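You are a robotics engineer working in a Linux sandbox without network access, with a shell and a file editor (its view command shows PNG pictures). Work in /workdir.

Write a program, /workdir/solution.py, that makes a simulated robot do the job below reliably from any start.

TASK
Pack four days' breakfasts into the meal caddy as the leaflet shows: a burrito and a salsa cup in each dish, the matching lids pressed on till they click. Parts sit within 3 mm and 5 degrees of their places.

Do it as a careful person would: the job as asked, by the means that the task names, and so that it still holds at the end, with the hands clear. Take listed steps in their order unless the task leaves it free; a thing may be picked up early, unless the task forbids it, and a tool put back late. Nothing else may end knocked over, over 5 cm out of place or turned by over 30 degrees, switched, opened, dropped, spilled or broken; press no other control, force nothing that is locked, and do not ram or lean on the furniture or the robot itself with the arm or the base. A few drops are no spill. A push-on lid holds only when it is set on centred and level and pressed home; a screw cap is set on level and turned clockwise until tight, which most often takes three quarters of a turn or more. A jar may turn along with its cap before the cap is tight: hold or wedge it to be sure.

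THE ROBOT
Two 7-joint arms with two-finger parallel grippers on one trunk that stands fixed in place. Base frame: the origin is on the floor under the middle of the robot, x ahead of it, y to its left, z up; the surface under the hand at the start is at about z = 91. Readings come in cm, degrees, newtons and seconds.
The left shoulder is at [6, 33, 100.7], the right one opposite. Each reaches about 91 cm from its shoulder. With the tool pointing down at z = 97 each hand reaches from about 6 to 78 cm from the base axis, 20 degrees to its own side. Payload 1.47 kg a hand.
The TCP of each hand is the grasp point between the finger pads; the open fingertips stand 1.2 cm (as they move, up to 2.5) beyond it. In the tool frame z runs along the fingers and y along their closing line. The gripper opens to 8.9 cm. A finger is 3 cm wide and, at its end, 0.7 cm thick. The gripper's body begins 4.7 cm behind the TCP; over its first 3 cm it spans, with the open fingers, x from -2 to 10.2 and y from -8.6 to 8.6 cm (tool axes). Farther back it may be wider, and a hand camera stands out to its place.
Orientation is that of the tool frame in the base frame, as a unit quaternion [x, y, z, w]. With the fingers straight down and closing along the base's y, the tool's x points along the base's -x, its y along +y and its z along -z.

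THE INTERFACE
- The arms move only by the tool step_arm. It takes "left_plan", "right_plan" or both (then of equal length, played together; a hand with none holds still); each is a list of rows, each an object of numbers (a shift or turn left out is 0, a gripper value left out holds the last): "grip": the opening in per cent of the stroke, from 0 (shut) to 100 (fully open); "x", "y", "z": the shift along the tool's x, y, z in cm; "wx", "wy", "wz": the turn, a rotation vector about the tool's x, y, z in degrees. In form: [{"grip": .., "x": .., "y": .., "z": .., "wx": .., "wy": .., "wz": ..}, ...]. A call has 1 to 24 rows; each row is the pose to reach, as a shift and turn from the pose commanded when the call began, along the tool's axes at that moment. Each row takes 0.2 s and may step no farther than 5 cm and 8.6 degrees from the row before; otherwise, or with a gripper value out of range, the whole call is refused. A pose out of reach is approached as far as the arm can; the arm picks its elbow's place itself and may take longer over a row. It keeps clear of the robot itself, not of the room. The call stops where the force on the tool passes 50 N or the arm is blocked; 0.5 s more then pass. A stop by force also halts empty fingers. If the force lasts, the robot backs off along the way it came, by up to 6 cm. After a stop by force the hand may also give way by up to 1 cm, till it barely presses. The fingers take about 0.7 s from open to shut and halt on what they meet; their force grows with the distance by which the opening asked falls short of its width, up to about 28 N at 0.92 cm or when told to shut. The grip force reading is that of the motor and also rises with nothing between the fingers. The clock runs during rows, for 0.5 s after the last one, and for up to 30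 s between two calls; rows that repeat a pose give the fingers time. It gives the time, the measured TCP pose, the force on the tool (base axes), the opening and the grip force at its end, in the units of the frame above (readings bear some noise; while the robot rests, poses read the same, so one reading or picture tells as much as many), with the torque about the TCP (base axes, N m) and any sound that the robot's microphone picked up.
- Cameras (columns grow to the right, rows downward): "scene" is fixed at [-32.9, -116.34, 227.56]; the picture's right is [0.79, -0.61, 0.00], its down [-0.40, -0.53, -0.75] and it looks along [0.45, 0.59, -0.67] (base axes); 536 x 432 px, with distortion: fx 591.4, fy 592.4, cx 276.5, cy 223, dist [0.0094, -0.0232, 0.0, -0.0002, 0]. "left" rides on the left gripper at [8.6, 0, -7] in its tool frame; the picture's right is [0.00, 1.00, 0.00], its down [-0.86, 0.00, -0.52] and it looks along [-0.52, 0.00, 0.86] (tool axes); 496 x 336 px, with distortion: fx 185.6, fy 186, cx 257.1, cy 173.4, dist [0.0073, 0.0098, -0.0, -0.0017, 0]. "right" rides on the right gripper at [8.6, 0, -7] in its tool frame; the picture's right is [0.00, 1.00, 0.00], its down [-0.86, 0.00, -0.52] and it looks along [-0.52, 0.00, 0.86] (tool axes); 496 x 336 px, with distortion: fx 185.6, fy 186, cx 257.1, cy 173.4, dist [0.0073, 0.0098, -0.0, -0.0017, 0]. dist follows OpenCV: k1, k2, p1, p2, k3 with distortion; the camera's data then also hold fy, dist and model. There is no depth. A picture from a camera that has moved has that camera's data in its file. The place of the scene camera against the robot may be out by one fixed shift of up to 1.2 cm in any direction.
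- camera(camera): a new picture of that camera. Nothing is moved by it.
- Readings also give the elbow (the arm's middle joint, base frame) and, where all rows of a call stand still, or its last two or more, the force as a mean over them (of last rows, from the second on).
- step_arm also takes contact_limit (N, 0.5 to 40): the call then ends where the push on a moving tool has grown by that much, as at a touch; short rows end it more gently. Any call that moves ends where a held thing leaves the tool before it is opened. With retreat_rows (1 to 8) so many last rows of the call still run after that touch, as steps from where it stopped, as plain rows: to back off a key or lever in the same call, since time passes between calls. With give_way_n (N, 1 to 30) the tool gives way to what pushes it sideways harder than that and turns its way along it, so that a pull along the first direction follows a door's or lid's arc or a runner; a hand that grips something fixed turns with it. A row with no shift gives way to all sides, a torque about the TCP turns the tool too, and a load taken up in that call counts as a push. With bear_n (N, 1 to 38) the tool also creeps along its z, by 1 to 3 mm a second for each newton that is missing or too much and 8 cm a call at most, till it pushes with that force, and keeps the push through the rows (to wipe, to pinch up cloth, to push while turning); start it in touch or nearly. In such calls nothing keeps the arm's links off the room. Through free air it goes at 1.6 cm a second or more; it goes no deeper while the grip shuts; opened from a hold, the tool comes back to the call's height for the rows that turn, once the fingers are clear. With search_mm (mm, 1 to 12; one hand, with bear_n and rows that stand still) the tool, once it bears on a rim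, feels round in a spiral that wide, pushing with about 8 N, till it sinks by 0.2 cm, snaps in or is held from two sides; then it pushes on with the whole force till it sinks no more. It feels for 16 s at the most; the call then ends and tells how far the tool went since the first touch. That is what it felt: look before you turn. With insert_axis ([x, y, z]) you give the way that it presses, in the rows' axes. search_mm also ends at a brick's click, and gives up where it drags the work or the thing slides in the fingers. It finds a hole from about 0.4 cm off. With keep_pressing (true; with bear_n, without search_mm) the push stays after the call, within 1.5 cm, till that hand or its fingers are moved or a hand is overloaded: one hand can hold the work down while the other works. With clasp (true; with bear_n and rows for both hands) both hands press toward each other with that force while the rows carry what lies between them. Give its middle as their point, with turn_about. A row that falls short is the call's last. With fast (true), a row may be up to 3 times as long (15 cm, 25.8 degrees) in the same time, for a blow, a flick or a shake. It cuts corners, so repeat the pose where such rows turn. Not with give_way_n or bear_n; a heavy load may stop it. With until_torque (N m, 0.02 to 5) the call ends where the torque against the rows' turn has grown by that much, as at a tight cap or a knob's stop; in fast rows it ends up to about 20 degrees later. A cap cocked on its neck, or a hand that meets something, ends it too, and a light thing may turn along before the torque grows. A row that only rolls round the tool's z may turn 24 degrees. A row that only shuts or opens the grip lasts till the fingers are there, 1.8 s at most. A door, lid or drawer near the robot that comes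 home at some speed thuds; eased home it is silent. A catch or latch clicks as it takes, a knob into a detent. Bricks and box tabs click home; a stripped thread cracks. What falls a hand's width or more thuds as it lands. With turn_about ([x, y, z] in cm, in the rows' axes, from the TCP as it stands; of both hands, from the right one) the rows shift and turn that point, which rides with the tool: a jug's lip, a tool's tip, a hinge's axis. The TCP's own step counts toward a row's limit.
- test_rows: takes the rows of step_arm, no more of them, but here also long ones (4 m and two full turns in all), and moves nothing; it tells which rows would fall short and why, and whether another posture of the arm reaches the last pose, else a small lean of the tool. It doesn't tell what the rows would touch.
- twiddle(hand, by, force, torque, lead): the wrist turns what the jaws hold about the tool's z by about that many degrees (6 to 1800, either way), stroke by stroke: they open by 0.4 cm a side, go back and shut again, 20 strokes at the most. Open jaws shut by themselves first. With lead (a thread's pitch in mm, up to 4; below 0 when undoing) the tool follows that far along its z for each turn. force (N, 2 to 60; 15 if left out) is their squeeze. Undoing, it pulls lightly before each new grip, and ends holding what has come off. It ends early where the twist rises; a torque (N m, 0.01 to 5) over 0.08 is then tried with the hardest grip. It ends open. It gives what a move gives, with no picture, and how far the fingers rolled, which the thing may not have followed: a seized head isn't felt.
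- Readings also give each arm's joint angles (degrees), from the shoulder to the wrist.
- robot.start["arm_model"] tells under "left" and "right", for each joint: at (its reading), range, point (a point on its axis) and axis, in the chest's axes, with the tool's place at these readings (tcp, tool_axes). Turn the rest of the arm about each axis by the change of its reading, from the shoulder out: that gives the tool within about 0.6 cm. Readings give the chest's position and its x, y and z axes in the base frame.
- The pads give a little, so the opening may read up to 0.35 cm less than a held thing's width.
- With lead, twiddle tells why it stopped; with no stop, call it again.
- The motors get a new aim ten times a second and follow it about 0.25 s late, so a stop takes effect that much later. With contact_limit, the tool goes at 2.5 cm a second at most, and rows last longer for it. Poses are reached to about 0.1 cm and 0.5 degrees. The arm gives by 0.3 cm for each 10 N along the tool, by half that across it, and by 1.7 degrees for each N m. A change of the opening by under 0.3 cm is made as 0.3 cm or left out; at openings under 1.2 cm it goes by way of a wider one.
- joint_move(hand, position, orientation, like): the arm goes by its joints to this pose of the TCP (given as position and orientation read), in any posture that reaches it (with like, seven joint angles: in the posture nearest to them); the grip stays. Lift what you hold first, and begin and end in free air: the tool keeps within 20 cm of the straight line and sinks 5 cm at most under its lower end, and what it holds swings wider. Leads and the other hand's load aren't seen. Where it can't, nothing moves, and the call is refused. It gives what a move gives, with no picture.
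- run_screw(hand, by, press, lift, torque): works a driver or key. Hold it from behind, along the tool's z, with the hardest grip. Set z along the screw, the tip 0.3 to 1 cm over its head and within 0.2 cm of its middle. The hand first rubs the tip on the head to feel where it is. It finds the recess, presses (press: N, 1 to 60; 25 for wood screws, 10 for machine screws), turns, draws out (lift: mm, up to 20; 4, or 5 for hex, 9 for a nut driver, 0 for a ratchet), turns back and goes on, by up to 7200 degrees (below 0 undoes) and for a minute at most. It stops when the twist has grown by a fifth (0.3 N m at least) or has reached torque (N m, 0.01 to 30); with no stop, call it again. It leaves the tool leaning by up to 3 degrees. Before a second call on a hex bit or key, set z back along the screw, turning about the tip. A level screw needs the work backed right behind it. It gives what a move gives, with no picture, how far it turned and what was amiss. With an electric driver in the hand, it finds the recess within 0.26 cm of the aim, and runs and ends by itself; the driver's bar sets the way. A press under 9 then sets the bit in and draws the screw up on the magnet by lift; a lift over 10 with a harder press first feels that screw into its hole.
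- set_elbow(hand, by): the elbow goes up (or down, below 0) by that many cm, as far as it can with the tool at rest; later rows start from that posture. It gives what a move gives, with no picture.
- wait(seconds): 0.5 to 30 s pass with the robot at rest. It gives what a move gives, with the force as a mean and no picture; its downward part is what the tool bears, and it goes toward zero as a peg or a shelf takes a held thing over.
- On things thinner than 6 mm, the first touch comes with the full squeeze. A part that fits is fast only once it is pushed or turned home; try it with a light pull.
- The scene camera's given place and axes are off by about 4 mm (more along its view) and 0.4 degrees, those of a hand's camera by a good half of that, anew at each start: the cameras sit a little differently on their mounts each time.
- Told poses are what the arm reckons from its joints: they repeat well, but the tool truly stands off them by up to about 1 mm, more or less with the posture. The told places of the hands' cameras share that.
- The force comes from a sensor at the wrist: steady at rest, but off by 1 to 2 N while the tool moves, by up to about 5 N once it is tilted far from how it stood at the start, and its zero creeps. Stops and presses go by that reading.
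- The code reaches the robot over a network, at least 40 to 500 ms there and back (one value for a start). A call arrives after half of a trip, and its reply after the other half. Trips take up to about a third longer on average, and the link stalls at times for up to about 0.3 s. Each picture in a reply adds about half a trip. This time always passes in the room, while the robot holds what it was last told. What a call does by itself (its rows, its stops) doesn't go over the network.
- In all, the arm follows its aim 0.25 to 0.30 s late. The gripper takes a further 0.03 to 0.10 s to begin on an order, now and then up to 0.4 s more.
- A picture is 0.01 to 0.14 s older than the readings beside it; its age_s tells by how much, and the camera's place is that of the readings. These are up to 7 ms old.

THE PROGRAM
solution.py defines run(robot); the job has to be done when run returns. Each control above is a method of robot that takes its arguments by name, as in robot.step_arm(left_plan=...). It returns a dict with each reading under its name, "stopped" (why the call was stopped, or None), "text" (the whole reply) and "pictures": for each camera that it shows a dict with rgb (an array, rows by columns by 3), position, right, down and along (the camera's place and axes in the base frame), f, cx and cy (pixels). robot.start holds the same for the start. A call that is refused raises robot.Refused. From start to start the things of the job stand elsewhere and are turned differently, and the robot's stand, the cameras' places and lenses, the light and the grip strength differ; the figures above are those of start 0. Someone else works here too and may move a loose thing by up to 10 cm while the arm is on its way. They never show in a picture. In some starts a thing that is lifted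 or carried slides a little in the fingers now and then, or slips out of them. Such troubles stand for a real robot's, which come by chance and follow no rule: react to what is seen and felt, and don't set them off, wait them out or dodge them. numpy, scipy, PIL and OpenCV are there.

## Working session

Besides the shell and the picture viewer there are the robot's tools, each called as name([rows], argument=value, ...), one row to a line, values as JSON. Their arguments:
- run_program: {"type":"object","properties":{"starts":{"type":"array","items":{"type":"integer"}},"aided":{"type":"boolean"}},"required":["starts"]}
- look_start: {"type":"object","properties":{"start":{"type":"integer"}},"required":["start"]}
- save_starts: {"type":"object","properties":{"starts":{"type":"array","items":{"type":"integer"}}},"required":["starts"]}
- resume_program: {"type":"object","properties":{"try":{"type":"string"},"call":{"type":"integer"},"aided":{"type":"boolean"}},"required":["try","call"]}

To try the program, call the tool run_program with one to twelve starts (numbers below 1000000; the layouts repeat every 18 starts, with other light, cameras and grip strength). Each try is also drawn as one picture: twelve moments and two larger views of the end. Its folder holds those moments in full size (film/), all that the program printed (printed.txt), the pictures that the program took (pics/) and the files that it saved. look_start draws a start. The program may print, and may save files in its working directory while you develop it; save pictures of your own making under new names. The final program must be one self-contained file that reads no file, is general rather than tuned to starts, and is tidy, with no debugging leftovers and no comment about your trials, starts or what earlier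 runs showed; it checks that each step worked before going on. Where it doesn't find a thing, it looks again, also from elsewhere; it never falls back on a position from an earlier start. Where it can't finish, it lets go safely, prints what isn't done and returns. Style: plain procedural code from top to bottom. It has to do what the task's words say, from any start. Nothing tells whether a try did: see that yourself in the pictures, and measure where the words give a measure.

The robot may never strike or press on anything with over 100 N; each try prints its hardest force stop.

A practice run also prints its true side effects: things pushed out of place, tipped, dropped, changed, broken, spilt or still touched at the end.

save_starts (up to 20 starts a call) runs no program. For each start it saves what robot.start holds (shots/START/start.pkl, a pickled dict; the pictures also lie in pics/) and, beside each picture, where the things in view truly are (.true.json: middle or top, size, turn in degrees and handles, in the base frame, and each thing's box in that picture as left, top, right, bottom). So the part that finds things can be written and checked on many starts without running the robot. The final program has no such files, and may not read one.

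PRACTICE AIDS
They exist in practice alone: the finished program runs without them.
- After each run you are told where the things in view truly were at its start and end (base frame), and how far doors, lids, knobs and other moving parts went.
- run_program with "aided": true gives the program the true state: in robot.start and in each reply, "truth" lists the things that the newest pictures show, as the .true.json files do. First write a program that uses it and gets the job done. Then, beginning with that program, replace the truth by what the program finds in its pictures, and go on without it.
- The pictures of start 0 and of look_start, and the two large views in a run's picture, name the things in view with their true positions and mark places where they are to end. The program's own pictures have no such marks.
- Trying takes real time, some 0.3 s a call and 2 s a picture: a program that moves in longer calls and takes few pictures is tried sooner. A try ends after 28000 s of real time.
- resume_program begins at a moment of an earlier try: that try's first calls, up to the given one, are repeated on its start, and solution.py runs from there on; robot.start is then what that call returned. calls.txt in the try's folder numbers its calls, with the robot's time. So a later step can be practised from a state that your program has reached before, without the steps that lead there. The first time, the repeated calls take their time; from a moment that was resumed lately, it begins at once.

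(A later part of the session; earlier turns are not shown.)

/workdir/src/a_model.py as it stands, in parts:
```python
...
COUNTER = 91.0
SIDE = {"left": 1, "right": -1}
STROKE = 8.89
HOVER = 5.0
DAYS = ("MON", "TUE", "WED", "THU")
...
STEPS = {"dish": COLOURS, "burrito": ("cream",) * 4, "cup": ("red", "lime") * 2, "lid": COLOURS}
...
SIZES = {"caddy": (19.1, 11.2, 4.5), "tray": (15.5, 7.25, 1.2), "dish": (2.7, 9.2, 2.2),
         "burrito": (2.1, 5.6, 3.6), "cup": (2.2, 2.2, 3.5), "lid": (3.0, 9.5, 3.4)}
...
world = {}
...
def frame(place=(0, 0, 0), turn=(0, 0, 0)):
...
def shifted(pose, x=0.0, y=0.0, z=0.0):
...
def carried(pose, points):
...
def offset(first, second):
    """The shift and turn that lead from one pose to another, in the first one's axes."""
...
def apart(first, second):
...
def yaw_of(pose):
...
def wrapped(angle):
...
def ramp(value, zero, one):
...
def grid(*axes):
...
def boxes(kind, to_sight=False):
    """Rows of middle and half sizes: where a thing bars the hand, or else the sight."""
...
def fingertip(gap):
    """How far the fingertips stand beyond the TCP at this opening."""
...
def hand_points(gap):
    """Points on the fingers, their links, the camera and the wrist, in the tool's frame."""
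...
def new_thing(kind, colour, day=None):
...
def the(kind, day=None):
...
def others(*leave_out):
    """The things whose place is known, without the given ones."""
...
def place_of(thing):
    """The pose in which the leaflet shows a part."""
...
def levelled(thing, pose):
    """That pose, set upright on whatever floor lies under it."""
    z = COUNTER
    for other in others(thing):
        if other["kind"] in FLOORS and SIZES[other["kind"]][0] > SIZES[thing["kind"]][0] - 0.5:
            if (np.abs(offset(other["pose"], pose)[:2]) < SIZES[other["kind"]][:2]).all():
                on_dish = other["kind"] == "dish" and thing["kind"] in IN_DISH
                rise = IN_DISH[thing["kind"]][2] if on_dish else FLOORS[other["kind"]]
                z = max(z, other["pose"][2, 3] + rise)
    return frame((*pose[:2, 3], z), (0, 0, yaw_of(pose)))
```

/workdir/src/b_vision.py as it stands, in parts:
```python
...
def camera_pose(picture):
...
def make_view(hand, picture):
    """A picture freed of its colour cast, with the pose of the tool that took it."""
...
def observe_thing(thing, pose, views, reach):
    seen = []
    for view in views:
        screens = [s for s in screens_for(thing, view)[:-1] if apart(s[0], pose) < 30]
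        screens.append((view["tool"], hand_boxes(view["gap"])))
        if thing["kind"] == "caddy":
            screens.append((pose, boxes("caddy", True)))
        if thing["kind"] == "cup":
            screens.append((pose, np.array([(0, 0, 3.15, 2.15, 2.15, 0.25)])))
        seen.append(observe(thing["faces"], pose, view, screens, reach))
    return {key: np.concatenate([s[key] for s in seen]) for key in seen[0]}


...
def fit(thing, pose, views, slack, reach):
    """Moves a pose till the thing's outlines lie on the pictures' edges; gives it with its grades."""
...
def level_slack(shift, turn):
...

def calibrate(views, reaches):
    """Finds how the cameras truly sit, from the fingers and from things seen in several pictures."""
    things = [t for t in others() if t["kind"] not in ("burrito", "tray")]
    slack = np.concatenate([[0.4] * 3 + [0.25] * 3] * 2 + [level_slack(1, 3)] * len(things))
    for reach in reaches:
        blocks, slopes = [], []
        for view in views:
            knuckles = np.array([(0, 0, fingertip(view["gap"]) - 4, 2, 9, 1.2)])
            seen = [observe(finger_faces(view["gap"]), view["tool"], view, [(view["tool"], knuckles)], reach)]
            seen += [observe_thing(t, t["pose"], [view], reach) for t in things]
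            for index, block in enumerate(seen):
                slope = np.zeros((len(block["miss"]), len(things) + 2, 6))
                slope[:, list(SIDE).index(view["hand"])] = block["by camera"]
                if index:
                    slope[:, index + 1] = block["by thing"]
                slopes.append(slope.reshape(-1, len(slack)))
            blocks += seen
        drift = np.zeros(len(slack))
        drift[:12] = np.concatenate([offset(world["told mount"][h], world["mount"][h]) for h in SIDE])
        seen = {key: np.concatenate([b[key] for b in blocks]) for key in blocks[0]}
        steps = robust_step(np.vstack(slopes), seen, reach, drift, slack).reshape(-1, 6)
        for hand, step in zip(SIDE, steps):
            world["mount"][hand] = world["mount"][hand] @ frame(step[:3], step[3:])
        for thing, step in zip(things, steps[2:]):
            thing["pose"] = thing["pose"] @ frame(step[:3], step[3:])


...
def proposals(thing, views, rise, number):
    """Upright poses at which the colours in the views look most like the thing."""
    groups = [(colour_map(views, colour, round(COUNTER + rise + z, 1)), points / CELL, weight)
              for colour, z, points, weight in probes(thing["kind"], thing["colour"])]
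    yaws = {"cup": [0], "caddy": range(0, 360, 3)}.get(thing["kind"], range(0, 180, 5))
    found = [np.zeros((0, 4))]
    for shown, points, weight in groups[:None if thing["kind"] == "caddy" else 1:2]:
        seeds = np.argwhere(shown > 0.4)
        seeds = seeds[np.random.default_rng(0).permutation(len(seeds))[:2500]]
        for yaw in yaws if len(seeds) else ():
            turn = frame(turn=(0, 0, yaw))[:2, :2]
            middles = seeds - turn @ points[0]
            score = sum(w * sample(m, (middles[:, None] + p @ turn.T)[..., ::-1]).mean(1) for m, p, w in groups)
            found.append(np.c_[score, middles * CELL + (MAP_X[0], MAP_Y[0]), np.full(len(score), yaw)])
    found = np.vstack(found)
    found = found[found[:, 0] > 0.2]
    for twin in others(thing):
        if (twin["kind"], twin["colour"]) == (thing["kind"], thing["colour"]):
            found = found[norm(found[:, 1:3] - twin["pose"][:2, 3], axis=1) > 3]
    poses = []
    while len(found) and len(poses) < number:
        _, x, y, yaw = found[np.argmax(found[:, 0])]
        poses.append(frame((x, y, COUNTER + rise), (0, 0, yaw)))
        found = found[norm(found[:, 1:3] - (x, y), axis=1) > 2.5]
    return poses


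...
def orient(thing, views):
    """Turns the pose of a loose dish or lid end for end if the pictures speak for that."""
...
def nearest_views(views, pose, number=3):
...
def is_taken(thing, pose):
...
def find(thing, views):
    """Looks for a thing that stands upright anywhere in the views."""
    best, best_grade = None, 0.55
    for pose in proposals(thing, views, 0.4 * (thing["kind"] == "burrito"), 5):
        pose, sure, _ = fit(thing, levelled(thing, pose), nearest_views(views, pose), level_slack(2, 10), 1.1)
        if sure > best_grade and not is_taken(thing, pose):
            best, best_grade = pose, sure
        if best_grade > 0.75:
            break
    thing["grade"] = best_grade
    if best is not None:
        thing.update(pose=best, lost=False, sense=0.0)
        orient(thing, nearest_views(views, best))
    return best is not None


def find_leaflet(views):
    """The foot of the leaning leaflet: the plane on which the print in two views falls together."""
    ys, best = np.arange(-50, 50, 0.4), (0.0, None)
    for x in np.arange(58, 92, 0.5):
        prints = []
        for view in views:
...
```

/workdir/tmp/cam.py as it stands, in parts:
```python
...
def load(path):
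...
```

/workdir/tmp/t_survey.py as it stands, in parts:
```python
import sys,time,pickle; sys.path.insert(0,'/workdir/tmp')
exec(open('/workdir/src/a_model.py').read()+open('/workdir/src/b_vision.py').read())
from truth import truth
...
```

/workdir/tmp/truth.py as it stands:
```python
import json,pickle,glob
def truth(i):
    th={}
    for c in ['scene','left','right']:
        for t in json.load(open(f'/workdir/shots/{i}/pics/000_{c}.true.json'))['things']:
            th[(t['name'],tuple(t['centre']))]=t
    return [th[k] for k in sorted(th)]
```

View /workdir/tmp/a.png

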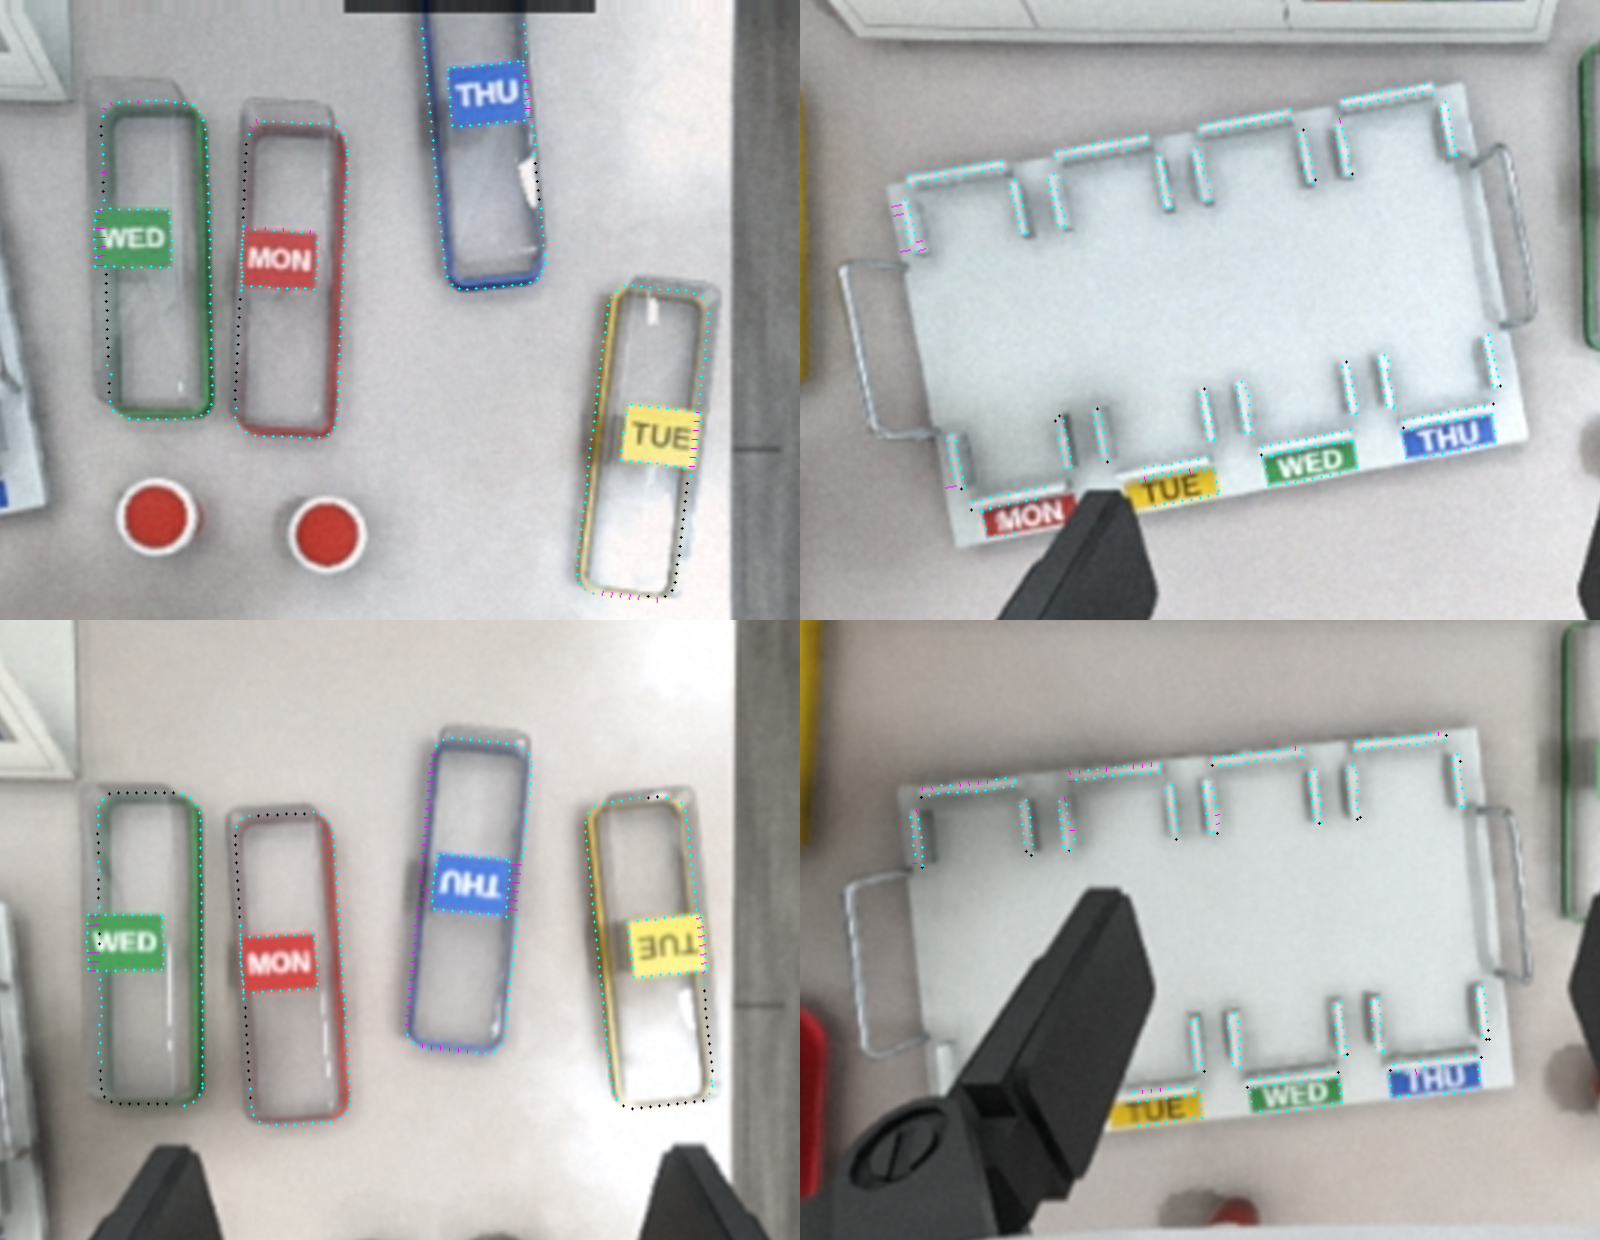

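```bash
cd /workdir && python3 - <<'E'
import re
p='src/b_vision.py'; s=open(p).read()
s=s.replace('''    for twin in others(thing):
        if (twin["kind"], twin["colour"]) == (thing["kind"], thing["colour"]):
            found = found[norm(found[:, 1:3] - twin["pose"][:2, 3], axis=1) > 3]
''','''    for other in others(thing):
        if other["colour"] == thing["colour"]:
            local = (found[:, 1:3] - other["pose"][:2, 3]) @ other["pose"][:2, :2]
            found[(np.abs(local) < SIZES[other["kind"]][:2]).all(1), 0] -= 0.5 + (other["kind"] == thing["kind"])
''')
s=s.replace('''            screens.append((pose, np.array([(0, 0, 3.15, 2.15, 2.15, 0.25)])))
''','''            screens.append((pose, np.array([(0, 0, 3.15, 2.15, 2.15, 0.25)])))
        if thing["kind"] == "lid":
            screens.append((pose, np.array([(0, 0, 3.3, 2.4, 1.8, 0.05)])))
''')
s=s.replace('''        pose, sure, _ = fit(thing, levelled(thing, pose), nearest_views(views, pose), level_slack(2, 10), 1.1)
        if sure > best_grade and not is_taken(thing, pose):
            best, best_grade = pose, sure
        if best_grade > 0.75:
            break
''','''        for view in nearest_views(views, guess):
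            if best_grade < 0.75:
                pose, sure, _ = fit(thing, levelled(thing, guess), [view], level_slack(2, 10), 1.1)
                if sure > best_grade and not is_taken(thing, pose):
                    best, best_grade = pose, sure
''').replace("    for pose in proposals(thing","    for guess in proposals(thing")
s=s.replace('''def find_leaflet(views):''','''def find_fallen(thing, views):
    """Looks for a thing that may lie aslant on others."""
    best, best_grade = None, 0.6
    for rise in (0.7, 2.1, 3.5):
        for guess in proposals(thing, views, rise, 2):
            near = nearest_views(views, guess, 2)
            for _ in range(2):
                guess, sure, _ = fit(thing, guess, near, free_slack(thing), 1.3)
            if sure > best_grade and -0.5 < guess[2, 3] - COUNTER < 7 and not is_taken(thing, guess):
                best, best_grade = guess, sure
    if best is not None:
        thing.update(pose=best, lost=False, sense=0.0)
        orient(thing, nearest_views(views, best, 2))
    return best is not None


def follow(thing, view):
    """Brings a thing's pose up to date, or marks it as lost if it isn't where it should show."""
    pose, sure, plausible = fit(thing, thing["pose"], [view], level_slack(0.2, 1.5), 0.4)
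    if plausible < 0.5 and not thing["packed"]:
        thing["lost"] = True
    elif sure > 0.5 and (apart(pose, view["tool"]) < SIZES[thing["kind"]][0] + 8 or apart(pose, thing["pose"]) > 0.3):
        thing["pose"] = pose


def take_in(view):
    """Updates the things near the hand from a new picture, and finds those that were moved."""
    caddy = the("caddy")
    before = caddy["pose"]
    near = [t for t in others(world["held"], world["fresh"])
            if apart(t["pose"], view["tool"]) < max(SIZES[t["kind"]]) + 14]
    for thing in near:
        if not (thing["packed"] and the("lid", thing["day"])["packed"]):
            follow(thing, view)
        if thing is caddy and caddy["lost"] and find(caddy, [view]):
            shift_contents(before)
    for thing in near:
        if thing["lost"] and thing is not caddy:
            find(thing, [view])


def shift_contents(before):
    """Lets the packed parts go along with a caddy that was moved."""
    now = the("caddy")["pose"]
    if apart(now, before) > 0.3 or abs(offset(before, now)[5]) > 1:
        for thing in world["things"]:
            if thing["packed"] or thing is world["fresh"]:
                thing["pose"] = now @ inv(before) @ thing["pose"]


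def fit_held(thing, view):
    """Finds how a thing lies between the fingers now; False if it doesn't show there."""
    start = view["tool"] @ world["in hand"]
    loose = np.array([0.03, 1, 1, 4 if thing["kind"] == "cup" else 10, 0.1, 1])
    pose, sure, _ = fit(thing, start, [view], loose, 0.5)
    for along, up, pitch in grid((0, -1.2, 1.2), (0, -0.8), (0, -9, 9, -20, 20)):
        if sure < 0.7:
            guess = start @ frame((0, along, up), (pitch, 0, 0))
            pose, sure = max((pose, sure), fit(thing, guess, [view], loose, 0.9)[:2], key=lambda pair: pair[1])
    slide = offset(start, pose)
    if abs(slide[2]) < 0.25 and abs(slide[3]) < 12 / SIZES[thing["kind"]][1]:
        pose = fit(thing, start @ frame((0, slide[1], 0)), [view], [0.03, 0.3, 0.01, 0.1, 0.1, 1], 0.3)[0]
    if sure > 0.45:
        thing["pose"], world["in hand"] = pose, inv(view["tool"]) @ pose
    return sure > 0.45


def fit_put(thing, view):
    """Finds how a thing lies that was just let go: level if that explains the picture, else aslant."""
    pose, sure, _ = fit(thing, levelled(thing, thing["pose"]), [view], level_slack(0.5, 3), 0.5)
    if sure < 0.8:
        aslant, surer, _ = fit(thing, thing["pose"], [view], free_slack(thing), 0.9)
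        if surer > sure + 0.15:
            pose, sure = aslant, surer
    thing.update(pose=pose if sure > 0.5 else thing["pose"], lost=sure <= 0.5)


def find_leaflet(views):''')
s=s.replace('''def calibrate(''','''def free_slack(thing):
    return np.array([2, 2, 1, 10, 0.1 if thing["kind"] == "burrito" else 10, 10])


def calibrate(''')
open(p,'w').write(s)
E
cat > src/c_motion.py <<'E'
# ---------------------------------------------------------------- moving

def tool_at(place, heading, tilt):
    """The tool pointing down with its camera toward the heading, leant so that the camera rises."""
    return frame(place, (0, 0, heading)) @ frame(turn=(0, -tilt, 0)) @ frame(turn=(180, 0, 0))


def tool_now(hand):
    turn = Rotation.from_quat(world["reading"][hand + "_orientation"]).as_rotvec(degrees=True)
    return frame(world["reading"][hand + "_position"], turn)


def shoulder(hand):
    return np.array([6, 33 * SIDE[hand], 100.7])


def bearing(hand, tools):
    way = tools[..., :3, 3] - shoulder(hand)
    return np.degrees(np.arctan2(way[..., 1], way[..., 0]))


def wrist_roll(hand, tools):
    """About what the last joint reads with the tool in these poses."""
    return SIDE[hand] * wrapped(yaw_of(tools) + 180 - bearing(hand, tools))


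def spare_reach(hand, tools):
    """How much farther the arm could stretch."""
    axis = tools[..., :3, 2]
    way = shoulder(hand) - tools[..., :3, 3] + 24.68 * axis
    along = (way * axis).sum(-1)
    return 64.88 - np.hypot(along, norm(way - along[..., None] * axis, axis=-1) - 7.6)


def path_through(hand, stops, step, turn=7.5):
    """Poses from the first stop through the others, with the wrist turning the way it can."""
    poses = []
    for a, b, length in zip(stops, stops[1:], np.broadcast_to(step, len(stops) - 1)):
        swing = bearing(hand, b) - bearing(hand, a) + SIDE[hand] * (wrist_roll(hand, b) - wrist_roll(hand, a))
        lean = offset(frame(turn=(0, 0, swing)) @ a, b)[3:]
        way = b[:3, 3] - a[:3, 3]
        count = int(max(norm(way) / length, np.hypot(swing, norm(lean)) / turn)) + 1
        for share in np.arange(1, count + 1) / count:
            poses.append(frame(turn=(0, 0, swing * share)) @ a @ frame(turn=lean * share))
            poses[-1][:3, 3] = a[:3, 3] + way * share
    return poses


def rows_for(hand, poses, gap=None):
    grip = {} if gap is None else {"grip": float(min(100, 100 * gap / STROKE))}
    steps = [offset(tool_now(hand), pose).tolist() for pose in poses]
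    return {hand + "_plan": [dict(zip(("x", "y", "z", "wx", "wy", "wz"), step), **grip) for step in steps]}


def note(hand, reply):
    """Keeps the readings of a reply; raises RuntimeError if it ended other than by a touch."""
    world["reading"] = reply
    if world["held"]:
        world["held"]["pose"] = tool_now(hand) @ world["in hand"]
    if any("out of reach" in key for key in reply):
        raise RuntimeError("the arm fell short")
    if reply["stopped"] and "as much as was asked" not in reply["stopped"]:
        raise RuntimeError(reply["stopped"])


def move(hand, stops, gap=None, step=4.5, touch=None):
    """Takes the tool through the stops; False if it ends early at a touch of that many newtons."""
    poses = path_through(hand, [tool_now(hand)] + stops, step)
    guard = {"contact_limit": touch} if touch else {}
    for first in range(0, len(poses), 24):
        note(hand, world["robot"].step_arm(**rows_for(hand, poses[first:first + 24], gap), **guard))
        if world["reading"]["stopped"]:
            return False
    return True


def set_gap(hand, gap):
    """Moves the fingers alone and gives the opening that they reach."""
    note(hand, world["robot"].step_arm(**{hand + "_plan": [{"grip": float(100 * gap / STROKE)}]}))
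    return world["reading"][hand + "_finger_gap"]


def in_reach(hand, stops):
    poses = path_through(hand, [tool_now(hand)] + stops, 200, 75)
    return "every row is in reach" in world["robot"].test_rows(**rows_for(hand, poses[:24]))["text"]


def clearance(points, *leave_out):
    """How far each point is from the counter, the wall, the leaflet and the things."""
    x, y = world["leaflet"]
    up, back = points[..., 2] - COUNTER, points[..., 0] - x
    leaflet = np.maximum(0.5 * up - 0.866 * back - 1, np.abs(points[..., 1] - y) - 24)
    room = np.minimum(np.minimum(up, 18 - back), np.maximum(leaflet, up - 28))
    for thing in others(*leave_out):
        local = (points - thing["pose"][:3, 3]) @ thing["pose"][:3, :3]
        near = (np.abs(local) < np.add(SIZES[thing["kind"]], 3)).all(-1)
        rows = boxes(thing["kind"])
        beyond = np.abs(local[near][:, None] - rows[:, :3]) - rows[:, 3:]
        distance = norm(np.maximum(beyond, 0), axis=2) + np.minimum(beyond.max(2), 0)
        room[near] = np.minimum(room[near], distance.min(1))
    return room


def foot_points(kind):
    w, l, h = SIZES[kind]
    return grid(np.linspace(-w, w, 3), np.linspace(-l, l, 9), (0, h))


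def route(hand, start, end, gap, load=None, in_hand=None):
    """Stops from start to end that keep the hand and its load clear of all else."""
    points = hand_points(gap)
    if load:
        points = np.r_[points, carried(in_hand, foot_points(load["kind"]))]
    best, best_room = None, -np.inf
    for up, back in sorted(grid((0, 1, 2, 4, 7, 11), (0, 3, 6, 10, 15, 20)).tolist(), key=lambda p: 3 * p[0] + p[1]):
        stops = [start.copy(), end.copy()]
        for stop in stops:
            stop[0, 3] = min(stop[0, 3], max(start[0, 3], end[0, 3]) - back)
            stop[2, 3] = max(start[2, 3], end[2, 3]) + up
        room = clearance(carried(np.array(path_through(hand, stops, 2)), points), load).min()
        if room > best_room + 0.2:
            best, best_room = stops, room
        if best_room > 1.2:
            break
    return best + [end]


def travel(hand, end, gap=None):
    opening = gap or world["reading"][hand + "_finger_gap"]
    move(hand, route(hand, tool_now(hand), end, opening, world["held"], world["in hand"]), gap)


def straighten(hand, pose):
    """Goes to a pose in free air by the joints, into a posture with the elbow over the arm's line."""
    like = [float(-SIDE[hand] * bearing(hand, pose)), -15, 0, 110, 0, 60, float(wrist_roll(hand, pose))]
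    try:
        note(hand, world["robot"].joint_move(hand=hand, position=pose[:3, 3].tolist(), like=like,
                                             orientation=Rotation.from_matrix(pose[:3, :3]).as_quat().tolist()))
    except world["robot"].Refused:
        move(hand, [pose])


def park(hand):
    rest = tool_at((44, 48 * SIDE[hand], COUNTER + 25), 0, 31)
    if norm(offset(tool_now(hand), rest)) > 2:
        travel(hand, rest)
        straighten(hand, rest)


def make_way_for(hand):
    park("left" if hand == "right" else "right")


def snapshot(hand):
    return make_view(hand, world["robot"].camera(camera=hand)["pictures"][hand])


def look_down_on(hand, x, y, height):
    """A picture from straight above that spot, or as near to it as the arm safely gets."""
    pose = tool_at((np.clip(x - 4, 32, world["leaflet"][0] - 2), y, COUNTER + height), 0, 31)
    while spare_reach(hand, pose) < 4:
        pose[:2, 3] += 0.03 * (shoulder(hand) - pose[:3, 3])[:2]
    make_way_for(hand)
    travel(hand, pose, STROKE)
    return snapshot(hand)


# ---------------------------------------------------------------- planning grips

# The width between the pads, how much less is asked for, and for each way of gripping how high
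# above the foot the fingers end and how far above that they bear.
GRIPS = {"dish": (5.4, 0.5, ((0.6, 1.1),)), "burrito": (4.24, 0.17, ((1.1, 0.7), (1.75, 0.3))),
         "cup": (4.38, 0.25, ((2.15, 1.1),)), "lid": (5.4, 0.45, ((1.25, 1.1),))}
TILTS = (-20, -10, 0, 10, 18, 25, 32, 39, 46, 53)


def grips_for(kind):
    """Tool poses in a thing's frame, as an array by turn about its axis and by style, and the
    styles: tilt, shift along the thing, and height of the fingers' ends."""
    if kind not in world["grips"]:
        width, _, depths = GRIPS[kind]
        shifts = (0, -2.5, 2.5) if kind in ("dish", "lid") else (0,)
        styles = [(tilt, shift, *depth) for tilt in TILTS for shift in shifts for depth in depths]
        poses = []
        for tilt, shift, low, bearing_at in styles:
            pose, slope = tool_at((0, 0, 0), 90, tilt), np.tan(np.radians(max(abs(tilt), 0.01)))
            side = 1 if tilt >= 0 else -1
            ahead = min(bearing_at / slope, 3 * np.hypot(1, slope) - bearing_at * slope)
            corner = (0, shift - side * (ahead - bearing_at * slope) / 2, low)
            pose[:3, 3] = corner - pose[:3, :3] @ (-1.5 * side, 0, fingertip(width))
            poses.append(pose)
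        spins = np.array([frame(turn=(0, 0, a)) for a in range(0, 360, 15 if kind == "cup" else 180)])
        world["grips"][kind] = spins[:, None] @ np.array(poses), np.array(styles)
    return world["grips"][kind]


def opening_for(thing, tool):
    """The widest useful opening at which the fingers fit in beside the thing."""
    for margin in (1.6, 1.2, 0.9):
        gap = GRIPS[thing["kind"]][0] + margin
        if clearance(carried(tool, hand_points(gap)), thing).min() > 0.25 * margin:
            return gap
    return GRIPS[thing["kind"]][0] + 0.6


def grip_costs(thing, pose, in_dish=False, with_room=True):
    """How awkward each grip is with the thing in this pose, by hand, turn and style."""
    grips, styles = grips_for(thing["kind"])
    tools = pose @ grips
    if in_dish and thing["kind"] == "burrito":
        tools[..., 2, 3] += 2.2 - styles[:, 2]
    cost = (styles[:, 0] / 22) ** 2 + (styles[:, 0] < 0) + np.abs(styles[:, 1]) + 12 * (styles[:, 2] - styles[0, 2])
    if with_room:
        room = clearance(carried(tools, hand_points(GRIPS[thing["kind"]][0] + 0.6)), thing).min(-1)
        cost = cost + 12 * ramp(room, 0.35, -0.15) + 300 * ramp(room, -0.15, -2)
    costs = []
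    for hand in SIDE:
        spare, roll = spare_reach(hand, shifted(tools, z=HOVER + 1)), np.abs(wrist_roll(hand, tools))
        costs.append(cost + 4 * ramp(spare, 3.5, 0.7) + 4 * ramp(spare, 40, 48) + roll / 150
                     + 5 * ramp(roll, 148, 168) + np.where((spare < 0.7) | (spare > 48) | (roll > 168), np.inf, 0))
    return np.array(costs)


def plans_to(thing, start, goal, in_dish, with_room=True):
    """Ways of taking a thing from start to goal in one go, the easiest first."""
    grips, styles = grips_for(thing["kind"])
    taking, putting = grip_costs(thing, start, False, with_room), grip_costs(thing, goal, in_dish, with_room)
    cost = taking[:, :, None] + putting[:, None]
    if thing["kind"] in ("dish", "lid"):
        cost[:, (0, 1), (1, 0)] = np.inf
    plans = []
    for hand, take, put, style in zip(*np.unravel_index(np.argsort(cost, None)[:10], cost.shape)):
        plans.append({"cost": cost[hand, take, put, style], "hand": list(SIDE)[hand], "grip": grips[take, style],
                      "spin": grips[put, style] @ inv(grips[take, style]), "low": styles[style, 2],
                      "spot": None if in_dish else goal})
    return plans


def free_spots(thing):
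    """Poses on the bare counter with room round them, the nearest to the thing first."""
    yaws = [0] if thing["kind"] == "cup" else range(0, 360, 30)
    cells = [(x, y) for x, y in grid(np.arange(25, 85, 3), np.arange(-66, 67, 3))
             if cv2.pointPolygonTest(world["counter"], (x, y), True) > 3]
    spots = np.array([frame((x, y, COUNTER), (0, 0, yaw)) for x, y in cells for yaw in yaws])
    feet = carried(spots, foot_points(thing["kind"])[::2] * (1.5, 1.05, 0) + (0, 0, 1))
    spots = spots[clearance(feet, thing).min(-1) > 0.9]
    return sorted(spots, key=lambda spot: apart(spot, thing["pose"]))


def plans_by_way_of_counter(thing):
    """Plans for setting a thing down where a second grip can take it to its place."""
    def legs(spot, with_room):
        first = plans_to(thing, thing["pose"], spot, False, with_room)[0]
        second = plans_to(thing, spot, place_of(thing), True, with_room)[0]
        detour = apart(spot, thing["pose"]) + apart(spot, place_of(thing))
        return {**first, "cost": first["cost"] + second["cost"] + detour / 30 + 12}

    spots = sorted(free_spots(thing), key=lambda spot: legs(spot, False)["cost"])
    return [legs(spot, True) for spot in spots[:25]]


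def goal_of(thing, plan):
    return (place_of(thing) if plan["spot"] is None else plan["spot"]) @ plan["spin"]


def choose_plan(thing):
    """The easiest plan that the arm says it can follow."""
    plans = plans_to(thing, thing["pose"], place_of(thing), True)
    for second_round in (False, True):
        if second_round or plans[0]["cost"] > 14:
            plans = sorted(plans[:10] + plans_by_way_of_counter(thing), key=lambda plan: plan["cost"])
        for plan in (p for p in plans[:14] if p["cost"] < 100):
            hand, gap = plan["hand"], GRIPS[thing["kind"]][0]
            take, put = thing["pose"] @ plan["grip"], goal_of(thing, plan) @ plan["grip"]
            above = shifted(take, z=HOVER)
            make_way_for(hand)
            if in_reach(hand, route(hand, tool_now(hand), above, gap) + [take]
                        + route(hand, above, shifted(put, z=HOVER), gap, thing, inv(plan["grip"])) + [put]):
                return plan
            park(hand)
    raise RuntimeError("no grip can reach it")


E
cat > src/d_job.py <<'E'
# ---------------------------------------------------------------- the job

def name_of(thing):
    return thing["kind"] if thing["day"] is None else DAYS[thing["day"]] + " " + thing["kind"]


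def survey():
    """Looks over the counter with both hands, trues up the cameras and finds all the things."""
    views = [make_view(hand, world["reading"]["pictures"][hand]) for hand in SIDE]
    middle = []
    for hand, side in SIDE.items():
        straighten(hand, tool_at((44, 48 * side, COUNTER + 25), 0, 31))
        views.append(snapshot(hand))
    for hand, side in SIDE.items():
        for x, y in ((60, 42), (57, 15)):
            move(hand, [tool_at((x, y * side, COUNTER + 25), 0, 31)], STROKE)
            views.append(snapshot(hand))
        middle.append(views[-1])
    calibrate(views, (0.8, 0.5, 0.3, 0.15))
    for thing in world["things"]:
        find(thing, views)
    calibrate(views, (0.6, 0.4, 0.25, 0.15, 0.1))
    for thing in world["things"]:
        if thing["lost"]:
            find(thing, views)
    world["leaflet"] = find_leaflet(middle)
    if world["leaflet"] is None or not others():
        raise RuntimeError("the counter doesn't show the things of the job")
    feet = np.vstack([carried(t["pose"], foot_points(t["kind"])) for t in others()])
    world["counter"] = cv2.convexHull(feet[:, :2].astype(np.float32))


def search(thing):
    """Looks for a lost thing from above: first round its last place, then over the whole counter."""
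    before = thing["pose"]
    stations = [(x, y, 24) for x, y in ((46, 0), (46, 45), (64, 45), (62, 0), (64, -45), (46, -45))]
    if before is not None:
        x, y = before[:2, 3]
        stations = [(x, y, 14), (x - 5, y + 7, 16), (x + 5, y - 7, 20)] + stations
    views = []
    for x, y, height in stations:
        if not views or abs(y) > 30:
            hand = "left" if y > 0 else "right"
        views = views[-2:] + [look_down_on(hand, x, y, height)]
        take_in(views[-1])
        if find(thing, views[-1:]) or len(views) > 1 and thing["day"] is not None and find_fallen(thing, views):
            if thing["kind"] == "caddy" and before is not None:
                shift_contents(before)
            return
    thing["tries"] += 3
    raise RuntimeError("the " + name_of(thing) + " can't be found")


def is_in_place(thing, tolerance):
    if thing["lost"]:
        return False
    goal = place_of(thing)
    middle = frame((0, 0, SIZES[thing["kind"]][2] / 2))
    error = offset(goal @ middle, thing["pose"] @ middle)
    turn = abs(wrapped(yaw_of(thing["pose"]) - yaw_of(goal)))
    turn = {"cup": 0, "burrito": min(turn, 180 - turn)}.get(thing["kind"], turn)
    return norm(error[:2]) < tolerance and abs(error[2]) < 0.4 and turn < 3.5 and thing["pose"][2, 2] > 0.997


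def pick_up(thing):
    """Takes a thing after a close look, and gives the plan; None if the look calls for a new plan."""
    plan = choose_plan(thing)
    hand, planned = plan["hand"], thing["pose"]
    width, squeeze, _ = GRIPS[thing["kind"]]
    travel(hand, shifted(planned @ plan["grip"], z=HOVER), width + 1.6)
    view = snapshot(hand)
    take_in(view)
    if thing["lost"]:
        return None
    orient(thing, [view])
    change = offset(planned, thing["pose"])
    tool = thing["pose"] @ plan["grip"]
    gap = opening_for(thing, tool)
    if norm(change[:3]) > 1 or norm(change[3:]) > 6:
        return None
    if not move(hand, [shifted(tool, z=HOVER - 1), tool], gap, step=0.5, touch=4):
        thing["lost"] = True
        raise RuntimeError("the fingers met something on the way down")
    reached = set_gap(hand, width - squeeze)
    if not width - squeeze + 0.05 < reached < width + 0.3:
        thing["lost"] = True
        raise RuntimeError("the fingers didn't close on it")
    world.update({"held": thing, "hand": hand, "in hand": inv(tool_now(hand)) @ thing["pose"]})
    world["in hand"][1, 3] = 0
    move(hand, [shifted(tool, z=HOVER)], step=2.5)
    return plan


def line_up(thing, plan):
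    """Brings the held thing over its goal, as both show in one picture; gives the tool's goal."""
    hand, caddy = plan["hand"], the("caddy")
    for _ in range(5):
        aim = goal_of(thing, plan) @ inv(world["in hand"])
        if caddy["lost"] and plan["spot"] is None:
            before = caddy["pose"]
            if find(caddy, [look_down_on(hand, *before[:2, 3], 22)]):
                shift_contents(before)
            continue
        travel(hand, shifted(aim, z=HOVER))
        view = snapshot(hand)
        if not fit_held(thing, view):
            raise RuntimeError("it doesn't show between the fingers")
        take_in(view)
        tool = goal_of(thing, plan) @ inv(world["in hand"])
        change = offset(aim, tool)
        if norm(change[:3]) < 1 and norm(change[3:]) < 4 and not (caddy["lost"] and plan["spot"] is None):
            return tool
    raise RuntimeError("it can't be lined up with its place")


def lower(thing, plan, tool):
    """Lowers the held thing gently; gives how far above its seat it came to rest."""
    hand = plan["hand"]
    last = 1.95 - plan["low"] if thing["kind"] == "burrito" and plan["spot"] is None else -0.3
    rest = max(last, 0)
    if move(hand, [shifted(tool, z=HOVER - 1), shifted(tool, z=rest + 1.1)], step=0.5, touch=4):
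        move(hand, [shifted(tool, z=rest + 0.8), shifted(tool, z=last)], step=0.12, touch=2)
    return tool_now(hand)[2, 3] - tool[2, 3] - rest


def let_go(hand, thing):
    world["held"] = None
    set_gap(hand, min(opening_for(thing, shifted(tool_now(hand), z=0.5)), GRIPS[thing["kind"]][0] + 1.2))
    move(hand, [shifted(tool_now(hand), z=HOVER)])


def put_down(thing, plan):
    """Sets the held thing in its place, anew if it catches on an edge, and looks how it lies."""
    hand = plan["hand"]
    for x, y in ((0, 0), (0, 0), (0, 0.13), (0, -0.13), (0.12, 0), (-0.12, 0), (0, 0)):
        tool = line_up(thing, plan)
        tool = shifted(tool, *goal_of(thing, plan)[:3, :2] @ (x, y))
        if lower(thing, plan, tool) < (0.27 if thing["kind"] == "lid" else 0.45) or plan["spot"] is not None:
            break
        move(hand, [shifted(tool, z=HOVER)])
    else:
        lower(thing, plan, tool)
    let_go(hand, thing)
    inspect(thing, snapshot(hand))


def inspect(thing, view):
    world["fresh"] = thing
    take_in(view)
    world["fresh"] = None
    fit_put(thing, view)


def press(lid):
    """Presses on the middle of a lid with the fingertips till it clicks."""
    choices = []
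    for heading, tilt in grid(range(-90, 91, 15), (0, 15, 25, 35, 45, 52)):
        tool = lid["pose"] @ tool_at((0, 0, 3.4), heading - yaw_of(lid["pose"]) // 90 * 90, tilt)
        tool = tool @ frame((1.5 * (tilt > 0), 0, -fingertip(1.5)))
        room = clearance(carried(tool, hand_points(1.5)), lid).min()
        for hand in SIDE:
            cost = (tilt / 22) ** 2 + norm(offset(tool_now(hand), tool)) / 20 + 50 * (room < -0.2)
            choices.append((cost + 3 * max(3.5 - spare_reach(hand, shifted(tool, z=3)), 0), hand, tool))
    _, hand, tool = min(choices, key=lambda choice: choice[0])
    make_way_for(hand)
    travel(hand, shifted(tool, z=2), 1.5)
    for force in (24, 33):
        move(hand, [shifted(tool, z=0.4), shifted(tool, z=-1.5)], step=(0.5, 0.12), touch=force)
        lid["clicked"] = "snap" in str(world["reading"].get("heard"))
        if lid["clicked"]:
            break
    move(hand, [shifted(tool, z=3)])


def recover():
    """After a mishap: sets down what is still held, opens the fingers and lifts the hands clear."""
    thing, hand = world["held"], world["hand"]
    if thing:
        width, squeeze, _ = GRIPS[thing["kind"]]
        try:
            note(hand, world["robot"].wait(seconds=0.5))
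            if world["reading"][hand + "_finger_gap"] > width - squeeze / 2:
                set_aside(hand, thing)
        except (RuntimeError, world["robot"].Refused) as trouble:
            print(name_of(thing) + ":", trouble)
        thing["lost"], world["held"] = True, None
    for hand in SIDE:
        if tool_now(hand)[2, 3] < COUNTER + 12:
            try:
                set_gap(hand, min(world["reading"][hand + "_finger_gap"] + 0.9, STROKE))
                move(hand, [shifted(tool_now(hand), z=HOVER)])
            except (RuntimeError, world["robot"].Refused) as trouble:
                print(hand, "hand:", trouble)


def set_aside(hand, thing):
    """Lowers a held thing onto the nearest free spot that the hand can reach, or else where it is."""
    move(hand, [shifted(tool_now(hand), z=max(COUNTER + 7 - thing["pose"][2, 3], 0))])
    for spot in free_spots(thing):
        spin = frame(turn=(0, 0, yaw_of(thing["pose"]) if thing["kind"] == "cup" else 0))
        tool = spot @ spin @ inv(world["in hand"])
        if (abs(wrist_roll(hand, tool)) < 150 and 2 < spare_reach(hand, shifted(tool, z=HOVER)) < 44
                and clearance(carried(tool, hand_points(6.5)), thing).min() > 0.2):
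            travel(hand, shifted(tool, z=HOVER))
            break
    move(hand, [shifted(tool_now(hand), z=COUNTER - 0.5 - thing["pose"][2, 3])], step=0.25, touch=2.5)


def work_on(thing):
    """One go at a part: find it, move it toward its place, and press it on if it is a lid."""
    for needed in (the("caddy"), thing):
        if needed["lost"]:
            search(needed)
    tolerance = min(0.19 + 0.015 * thing["tries"], 0.28)
    if not is_in_place(thing, tolerance) or thing["kind"] == "lid":
        plan = pick_up(thing)
        if plan is None:
            return
        put_down(thing, plan)
    if is_in_place(thing, tolerance):
        if thing["kind"] == "lid":
            press(thing)
        thing["packed"] = thing["kind"] != "lid" or thing["clicked"]


def check_caddy():
    """Looks at the caddy from above and marks the parts that no longer sit right."""
    caddy = the("caddy")
    hand = min(SIDE, key=lambda h: apart(tool_now(h), caddy["pose"]))
    view = look_down_on(hand, caddy["pose"][0, 3] - 3, caddy["pose"][1, 3], 17)
    take_in(view)
    for thing in world["things"]:
        if thing["packed"] and not the("lid", thing["day"])["packed"] and not caddy["lost"]:
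            fit_put(thing, view)
            thing["packed"] = is_in_place(thing, 0.35)


def waiting(kind):
    """The parts of a step that aren't packed yet but can be."""
    earlier = list(STEPS)[:list(STEPS).index(kind)]
    return [t for t in world["things"] if t["kind"] == kind and not t["packed"] and t["tries"] < 10
            and all(the(k, t["day"])["packed"] for k in (earlier if kind == "lid" else earlier[:1]))]


def difficulty(thing):
    if thing["lost"] or the("caddy")["lost"]:
        return -1
    return plans_to(thing, thing["pose"], place_of(thing), True)[0]["cost"] - 20 * (thing["tries"] > 0)


def pack():
    while True:
        parts = next((waiting(kind) for kind in STEPS if waiting(kind)), None)
        if parts is None:
            return
        thing = min(parts, key=difficulty)
        thing["tries"] += 1
        try:
            work_on(thing)
            if not waiting(thing["kind"]):
                check_caddy()
        except (RuntimeError, world["robot"].Refused) as trouble:
            print(name_of(thing) + ":", trouble)
            recover()


def run(robot):
    world.clear()
    world.update({"robot": robot, "reading": robot.start, "held": None, "hand": None, "in hand": None,
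                  "fresh": None, "grips": {}})
    world["told mount"] = {h: inv(tool_now(h)) @ camera_pose(robot.start["pictures"][h]) for h in SIDE}
    world["mount"] = dict(world["told mount"])
    parts = [new_thing(kind, colour, day) for kind in STEPS for day, colour in enumerate(STEPS[kind])]
    world["things"] = [new_thing("caddy", "white"), new_thing("tray", "red")] + parts
    try:
        survey()
        pack()
        for hand in SIDE:
            park(hand)
    except (RuntimeError, robot.Refused) as trouble:
        print("Stopped:", trouble)
        recover()
    missing = [name_of(part) for part in parts if not part["packed"]]
    print("Not done: " + ", ".join(missing) if missing else "All four breakfasts are packed and their lids clicked.")
E
cat > tmp/devtail.py <<'E'


# ---- development logging
import pickle, time, traceback, zlib
np.set_printoptions(suppress=True, precision=2, linewidth=200)
_run = run
_D = {}
def _P(*a): print('%6.1f' % world['reading']['time_s'], *a, file=_D['out'], flush=True)
def _pp(T): return 'None' if T is None else '(%.2f %.2f %.2f y%.1f t%.1f)' % (*T[:2, 3], T[2, 3] - 91, yaw_of(T), np.degrees(np.arccos(min(1, abs(T[2, 2])))))
def _wrap(name, after, before=None):
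    f = globals().get(name)
    if f is None: return
    def g(*a, **k):
        b = before(*a) if before else None; _D['fits'] = _D.get('fits', [])[-40:]; n = _D['n'] = _D.get('n', 0)
        r = f(*a, **k)
        try: after(r, b, ' '.join(_D['fits'][len(_D['fits']) - min(_D['n'] - n, 6):]), *a)
        except Exception as e: _P('logerr', name, repr(e))
        return r
    globals()[name] = g
def _fit(r, b, f, *a): _D['fits'].append('%.2f/%.2f' % tuple(r[1:3])); _D['n'] += 1
def _tr(t):
    tr = _D.get('truth')
    if not tr or t['pose'] is None: return ''
    c = carried(t['pose'], np.array([[0, 0, SIZES[t['kind']][2] / 2]]))[0]
    x = [x for x in tr if x['name'].split()[-1] == t['kind'] and norm(x['centre'] - c) < 4]
    return 'est-true %s dyaw %.1f tilt %s' % (c - x[0]['centre'], wrapped(yaw_of(t['pose']) - x[0]['yaw']), x[0]['tilt']) if x else ''
_wrap('fit', _fit)
_wrap('find', lambda r, b, f, t, *a: _P('find', name_of(t), r, _pp(t['pose']), f, 's%.2f' % t['sense'], _tr(t)))
_wrap('find_fallen', lambda r, b, f, t, *a: _P('FALLEN', name_of(t), r, _pp(t['pose']), f, _tr(t)))
_wrap('follow', lambda r, b, f, t, v: (t['lost'] or apart(b, t['pose']) > .25 or apart(b, v['tool']) < 4 or t['kind'] == 'caddy' and apart(b, t['pose']) > .06) and _P('  follow', name_of(t), 'LOST' * t['lost'], offset(b, t['pose'])[[0, 1, 5]], f, _tr(t)), lambda t, v: t['pose'])
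_wrap('fit_held', lambda r, b, f, t, v: _P('  held', name_of(t), r, offset(b, world['in hand']), f, _tr(t)), lambda *a: world['in hand'])
_wrap('fit_put', lambda r, b, f, t, v: _P('  put', name_of(t), 'LOST' * bool(t['lost']), offset(place_of(t), t['pose']), f, _tr(t)))
_wrap('choose_plan', lambda r, b, f, t: _P('PLAN', name_of(t), 'try', t['tries'], r['hand'], 'cost %.1f' % r['cost'], 'take', _pp(t['pose'] @ r['grip']), 'put', _pp(goal_of(t, r) @ r['grip']), 'RELAY' * (r['spot'] is not None)))
_wrap('in_reach', lambda r, b, f, h, s: r or _P('  UNREACHABLE', _D['last']['text'][:260], world['reading'][h + '_joint angles']))
_wrap('set_gap', lambda r, b, f, h, g: _P('  gap %.2f -> %.2f' % (g, r), world['reading'][h + '_grip_force'], 'N'))
_wrap('lower', lambda r, b, f, t, p, tool: _P('  lower', np.round(r, 2), 'touch' if world['reading']['stopped'] else 'free', offset(tool, tool_now(p['hand']))))
_wrap('press', lambda r, b, f, t: _P('  press', t['clicked']))
_wrap('survey', lambda r, b, f: _P('leaflet', np.array(world['leaflet']), *[offset(world['told mount'][h], world['mount'][h]) for h in SIDE]))
_wrap('recover', lambda *a: None, lambda: _P('RECOVER', traceback.format_exc().strip().splitlines()[-1][:300]))
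class _Rec:
    def __init__(s, robot): s.r = robot; s.start = robot.start; s.Refused = robot.Refused; s.log = [robot.start]; s.n = 0
    def __getattr__(s, name):
        def g(**k):
            try: r = getattr(s.r, name)(**k)
            except s.Refused as e: s.log.append((name, k, str(e))); _P('REFUSED', name, str(e)[:200]); raise
            s.log.append((name, k, r)); _D['last'] = r
            if r.get('truth'): _D['truth'] = r['truth']['things'] if isinstance(r['truth'], dict) else r['truth']
            if name == 'camera': s.n += 1; _P('  pic', s.n, 'call', len(s.log) - 1)
            if r.get('heard'): _P('  HEARD', r['heard'])
            return r
        return g
def run(robot, out=None):
    _D['out'] = out or open('out.txt', 'w'); rec = _Rec(robot)
    try: _run(rec)
    finally:
        if out is None: open('rec.pkz', 'wb').write(zlib.compress(pickle.dumps(rec.log), 1))
E
cat > build.sh <<'E'
#!/bin/sh
# ./build.sh dev|clean
cat src/a_model.py src/b_vision.py src/c_motion.py src/d_job.py > tmp/clean.py
cat tmp/clean.py tmp/devtail.py > tmp/dev.py
cp tmp/$1.py solution.py
E
chmod +x build.sh; ./build.sh dev
cat > tmp/t_plan.py <<'E'
import sys,time,pickle; sys.path.insert(0,'/workdir/tmp')
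exec(open('/workdir/tmp/clean.py').read())
from truth import truth
for st in range(18):
    world.clear(); world.update({'grips':{},'held':None})
    world['things']=[new_thing('caddy','white'),new_thing('tray','red')]+[new_thing(k,c,d) for k in STEPS for d,c in enumerate(STEPS[k])]
    for x in sorted(truth(st),key=lambda x:-x['centre'][1]):
        k=x['name'].split()[-1]; c=x['name'].split()[0]; c='lime' if (k,c)==('cup','green') else c
        t=next(t for t in world['things'] if t['lost'] and t['kind']==k and (k in('caddy','burrito') or t['colour']==c))
        t.update(lost=False,pose=frame((*x['centre'][:2],x['foot_top_z'][0]),(0,0,x['yaw']-90*(k=='burrito'))))
    b=[t['pose'][:2,3] for t in others() if t['kind']=='burrito']; d=b[-1]-b[0]
    the('tray').update(lost=False,pose=frame((*np.mean(b,0),91),(0,0,np.degrees(np.arctan2(d[1],d[0])))))
    world['leaflet']=(77.5 if np.mean(b,0)[0]>42 else 67.5,the('caddy')['pose'][1,3])
    feet=np.vstack([carried(t["pose"], foot_points(t["kind"])) for t in others()]); world["counter"]=cv2.convexHull(feet[:, :2].astype(np.float32))
    out=[]; t0=time.time()
    for k in STEPS:
        while True:
            w=[t for t in waiting(k) if not t['lost']]
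            if not w: break
            t=min(w,key=difficulty); t['tries']+=1; pl=plans_to(t,t['pose'],place_of(t),True)
            if pl[0]['cost']>14: c0=pl[0]['cost']; pl=sorted(pl+plans_by_way_of_counter(t),key=lambda p:p['cost'])
            p=pl[0]; tilt=np.degrees(np.arcsin(p['grip'][2,0]))
            if p['cost']>5: out.append('%s%d%s c%.0f t%.0f%s'%(k[0],t['day'],p['hand'][0].upper(),p['cost'],tilt,' RELAY(%.0f)'%c0 if p['spot'] is not None else ''))
            t['pose']=goal_of(t,p); t['packed']=p['spot'] is None
    print(st,'%.0fs'%(time.time()-t0),' | '.join(out))
E
python3 tmp/t_plan.py; python3 tmp/t_survey.py 20 21
```

```text
0 1s 
1 3s d2L c16 t10 RELAY(inf)
2 4s d3L c15 t39 | d2L c17 t18 RELAY(inf)
3 1s 
4 4s l1R c6 t-10 | l0R c16 t10 RELAY(inf)
5 3s d3L c9 t39 | d2L c19 t25 RELAY(inf)
6 1s 
7 1s d2L c6 t10
8 5s d1L c29 t-10 | l2R c31 t25 RELAY(41)
9 3s l0R c7 t39 | l1R c16 t10 RELAY(inf)
10 1s 
11 6s d0L c11 t-10 | d2L cinf t-20 | l1R c16 t10 RELAY(inf)
12 1s 
13 1s 
14 4s l1R c17 t18 RELAY(inf)
15 1s 
16 1s d1L c7 t0
17 1s 
20 t 0.0 6.2 0.7 [77.5 -3. ] [-0.09  0.25 -0.17  0.05  0.03  0.22] [0.04 0.13 0.15 0.09 0.13 0.32] [-0.05  0.23 -0.17 -0.02 -0.11  0.19] [0.   0.14 0.13 0.2  0.36 0.32]
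   ca 0.93(1,-1,0) tr 0.74?(46,35,91) di 0.90(-1,-1,0) s0.29 di 0.90(0,-2,-0) s0.40 di 0.77(0,-2,-0) s0.25 di 0.87(0,-1,-0) s0.35 bu 0.85(1,-1,-1) bu 0.87(1,-2,1) bu 0.78(-2,-1,-1) bu 0.84(1,-3,1) cu 0.92(0,-1,0) cu 0.92(-1,0,0) cu 0.92(-1,-1,0) cu 0.91(0,-1,0) li 0.75(-1,-1,0) s0.23 li 0.82(-1,-1,0) s0.63 li 0.81(-1,0,-0) s1.18 li 0.90?(76,-53,-85) s0.65
21 t 0.1 6.2 0.6 [67.5 -2.4] [ 0.06  0.1   0.42  0.08  0.05 -0.1 ] [ 0.03  0.12 -0.11  0.05  0.03  0.01] [ 0.03  0.07  0.41 -0.04  0.18 -0.16] [-0.    0.06 -0.08 -0.26  0.29  0.11]
   ca 0.90(2,0,0) tr 0.91?(37,31,88) di 0.89(-3,0,0) s0.38 di 0.91(-1,1,-0) s0.50 di 0.90(-3,0,0) s0.53 di 0.90(-2,1,-0) s0.48 bu 0.86(-3,-2,0) bu 0.86(-1,0,0) bu 0.84(-2,-1,0) bu 0.77(-2,1,0) cu 0.91(0,0,0) cu 0.91(1,1,0) cup:LOST cu 0.91(1,0,0) li 0.90(1,0,0) s0.44 li 0.78(0,0,0) s0.50 li 0.85(0,0,-0) s1.19 li 0.83?(61,-52,84) s0.43
```

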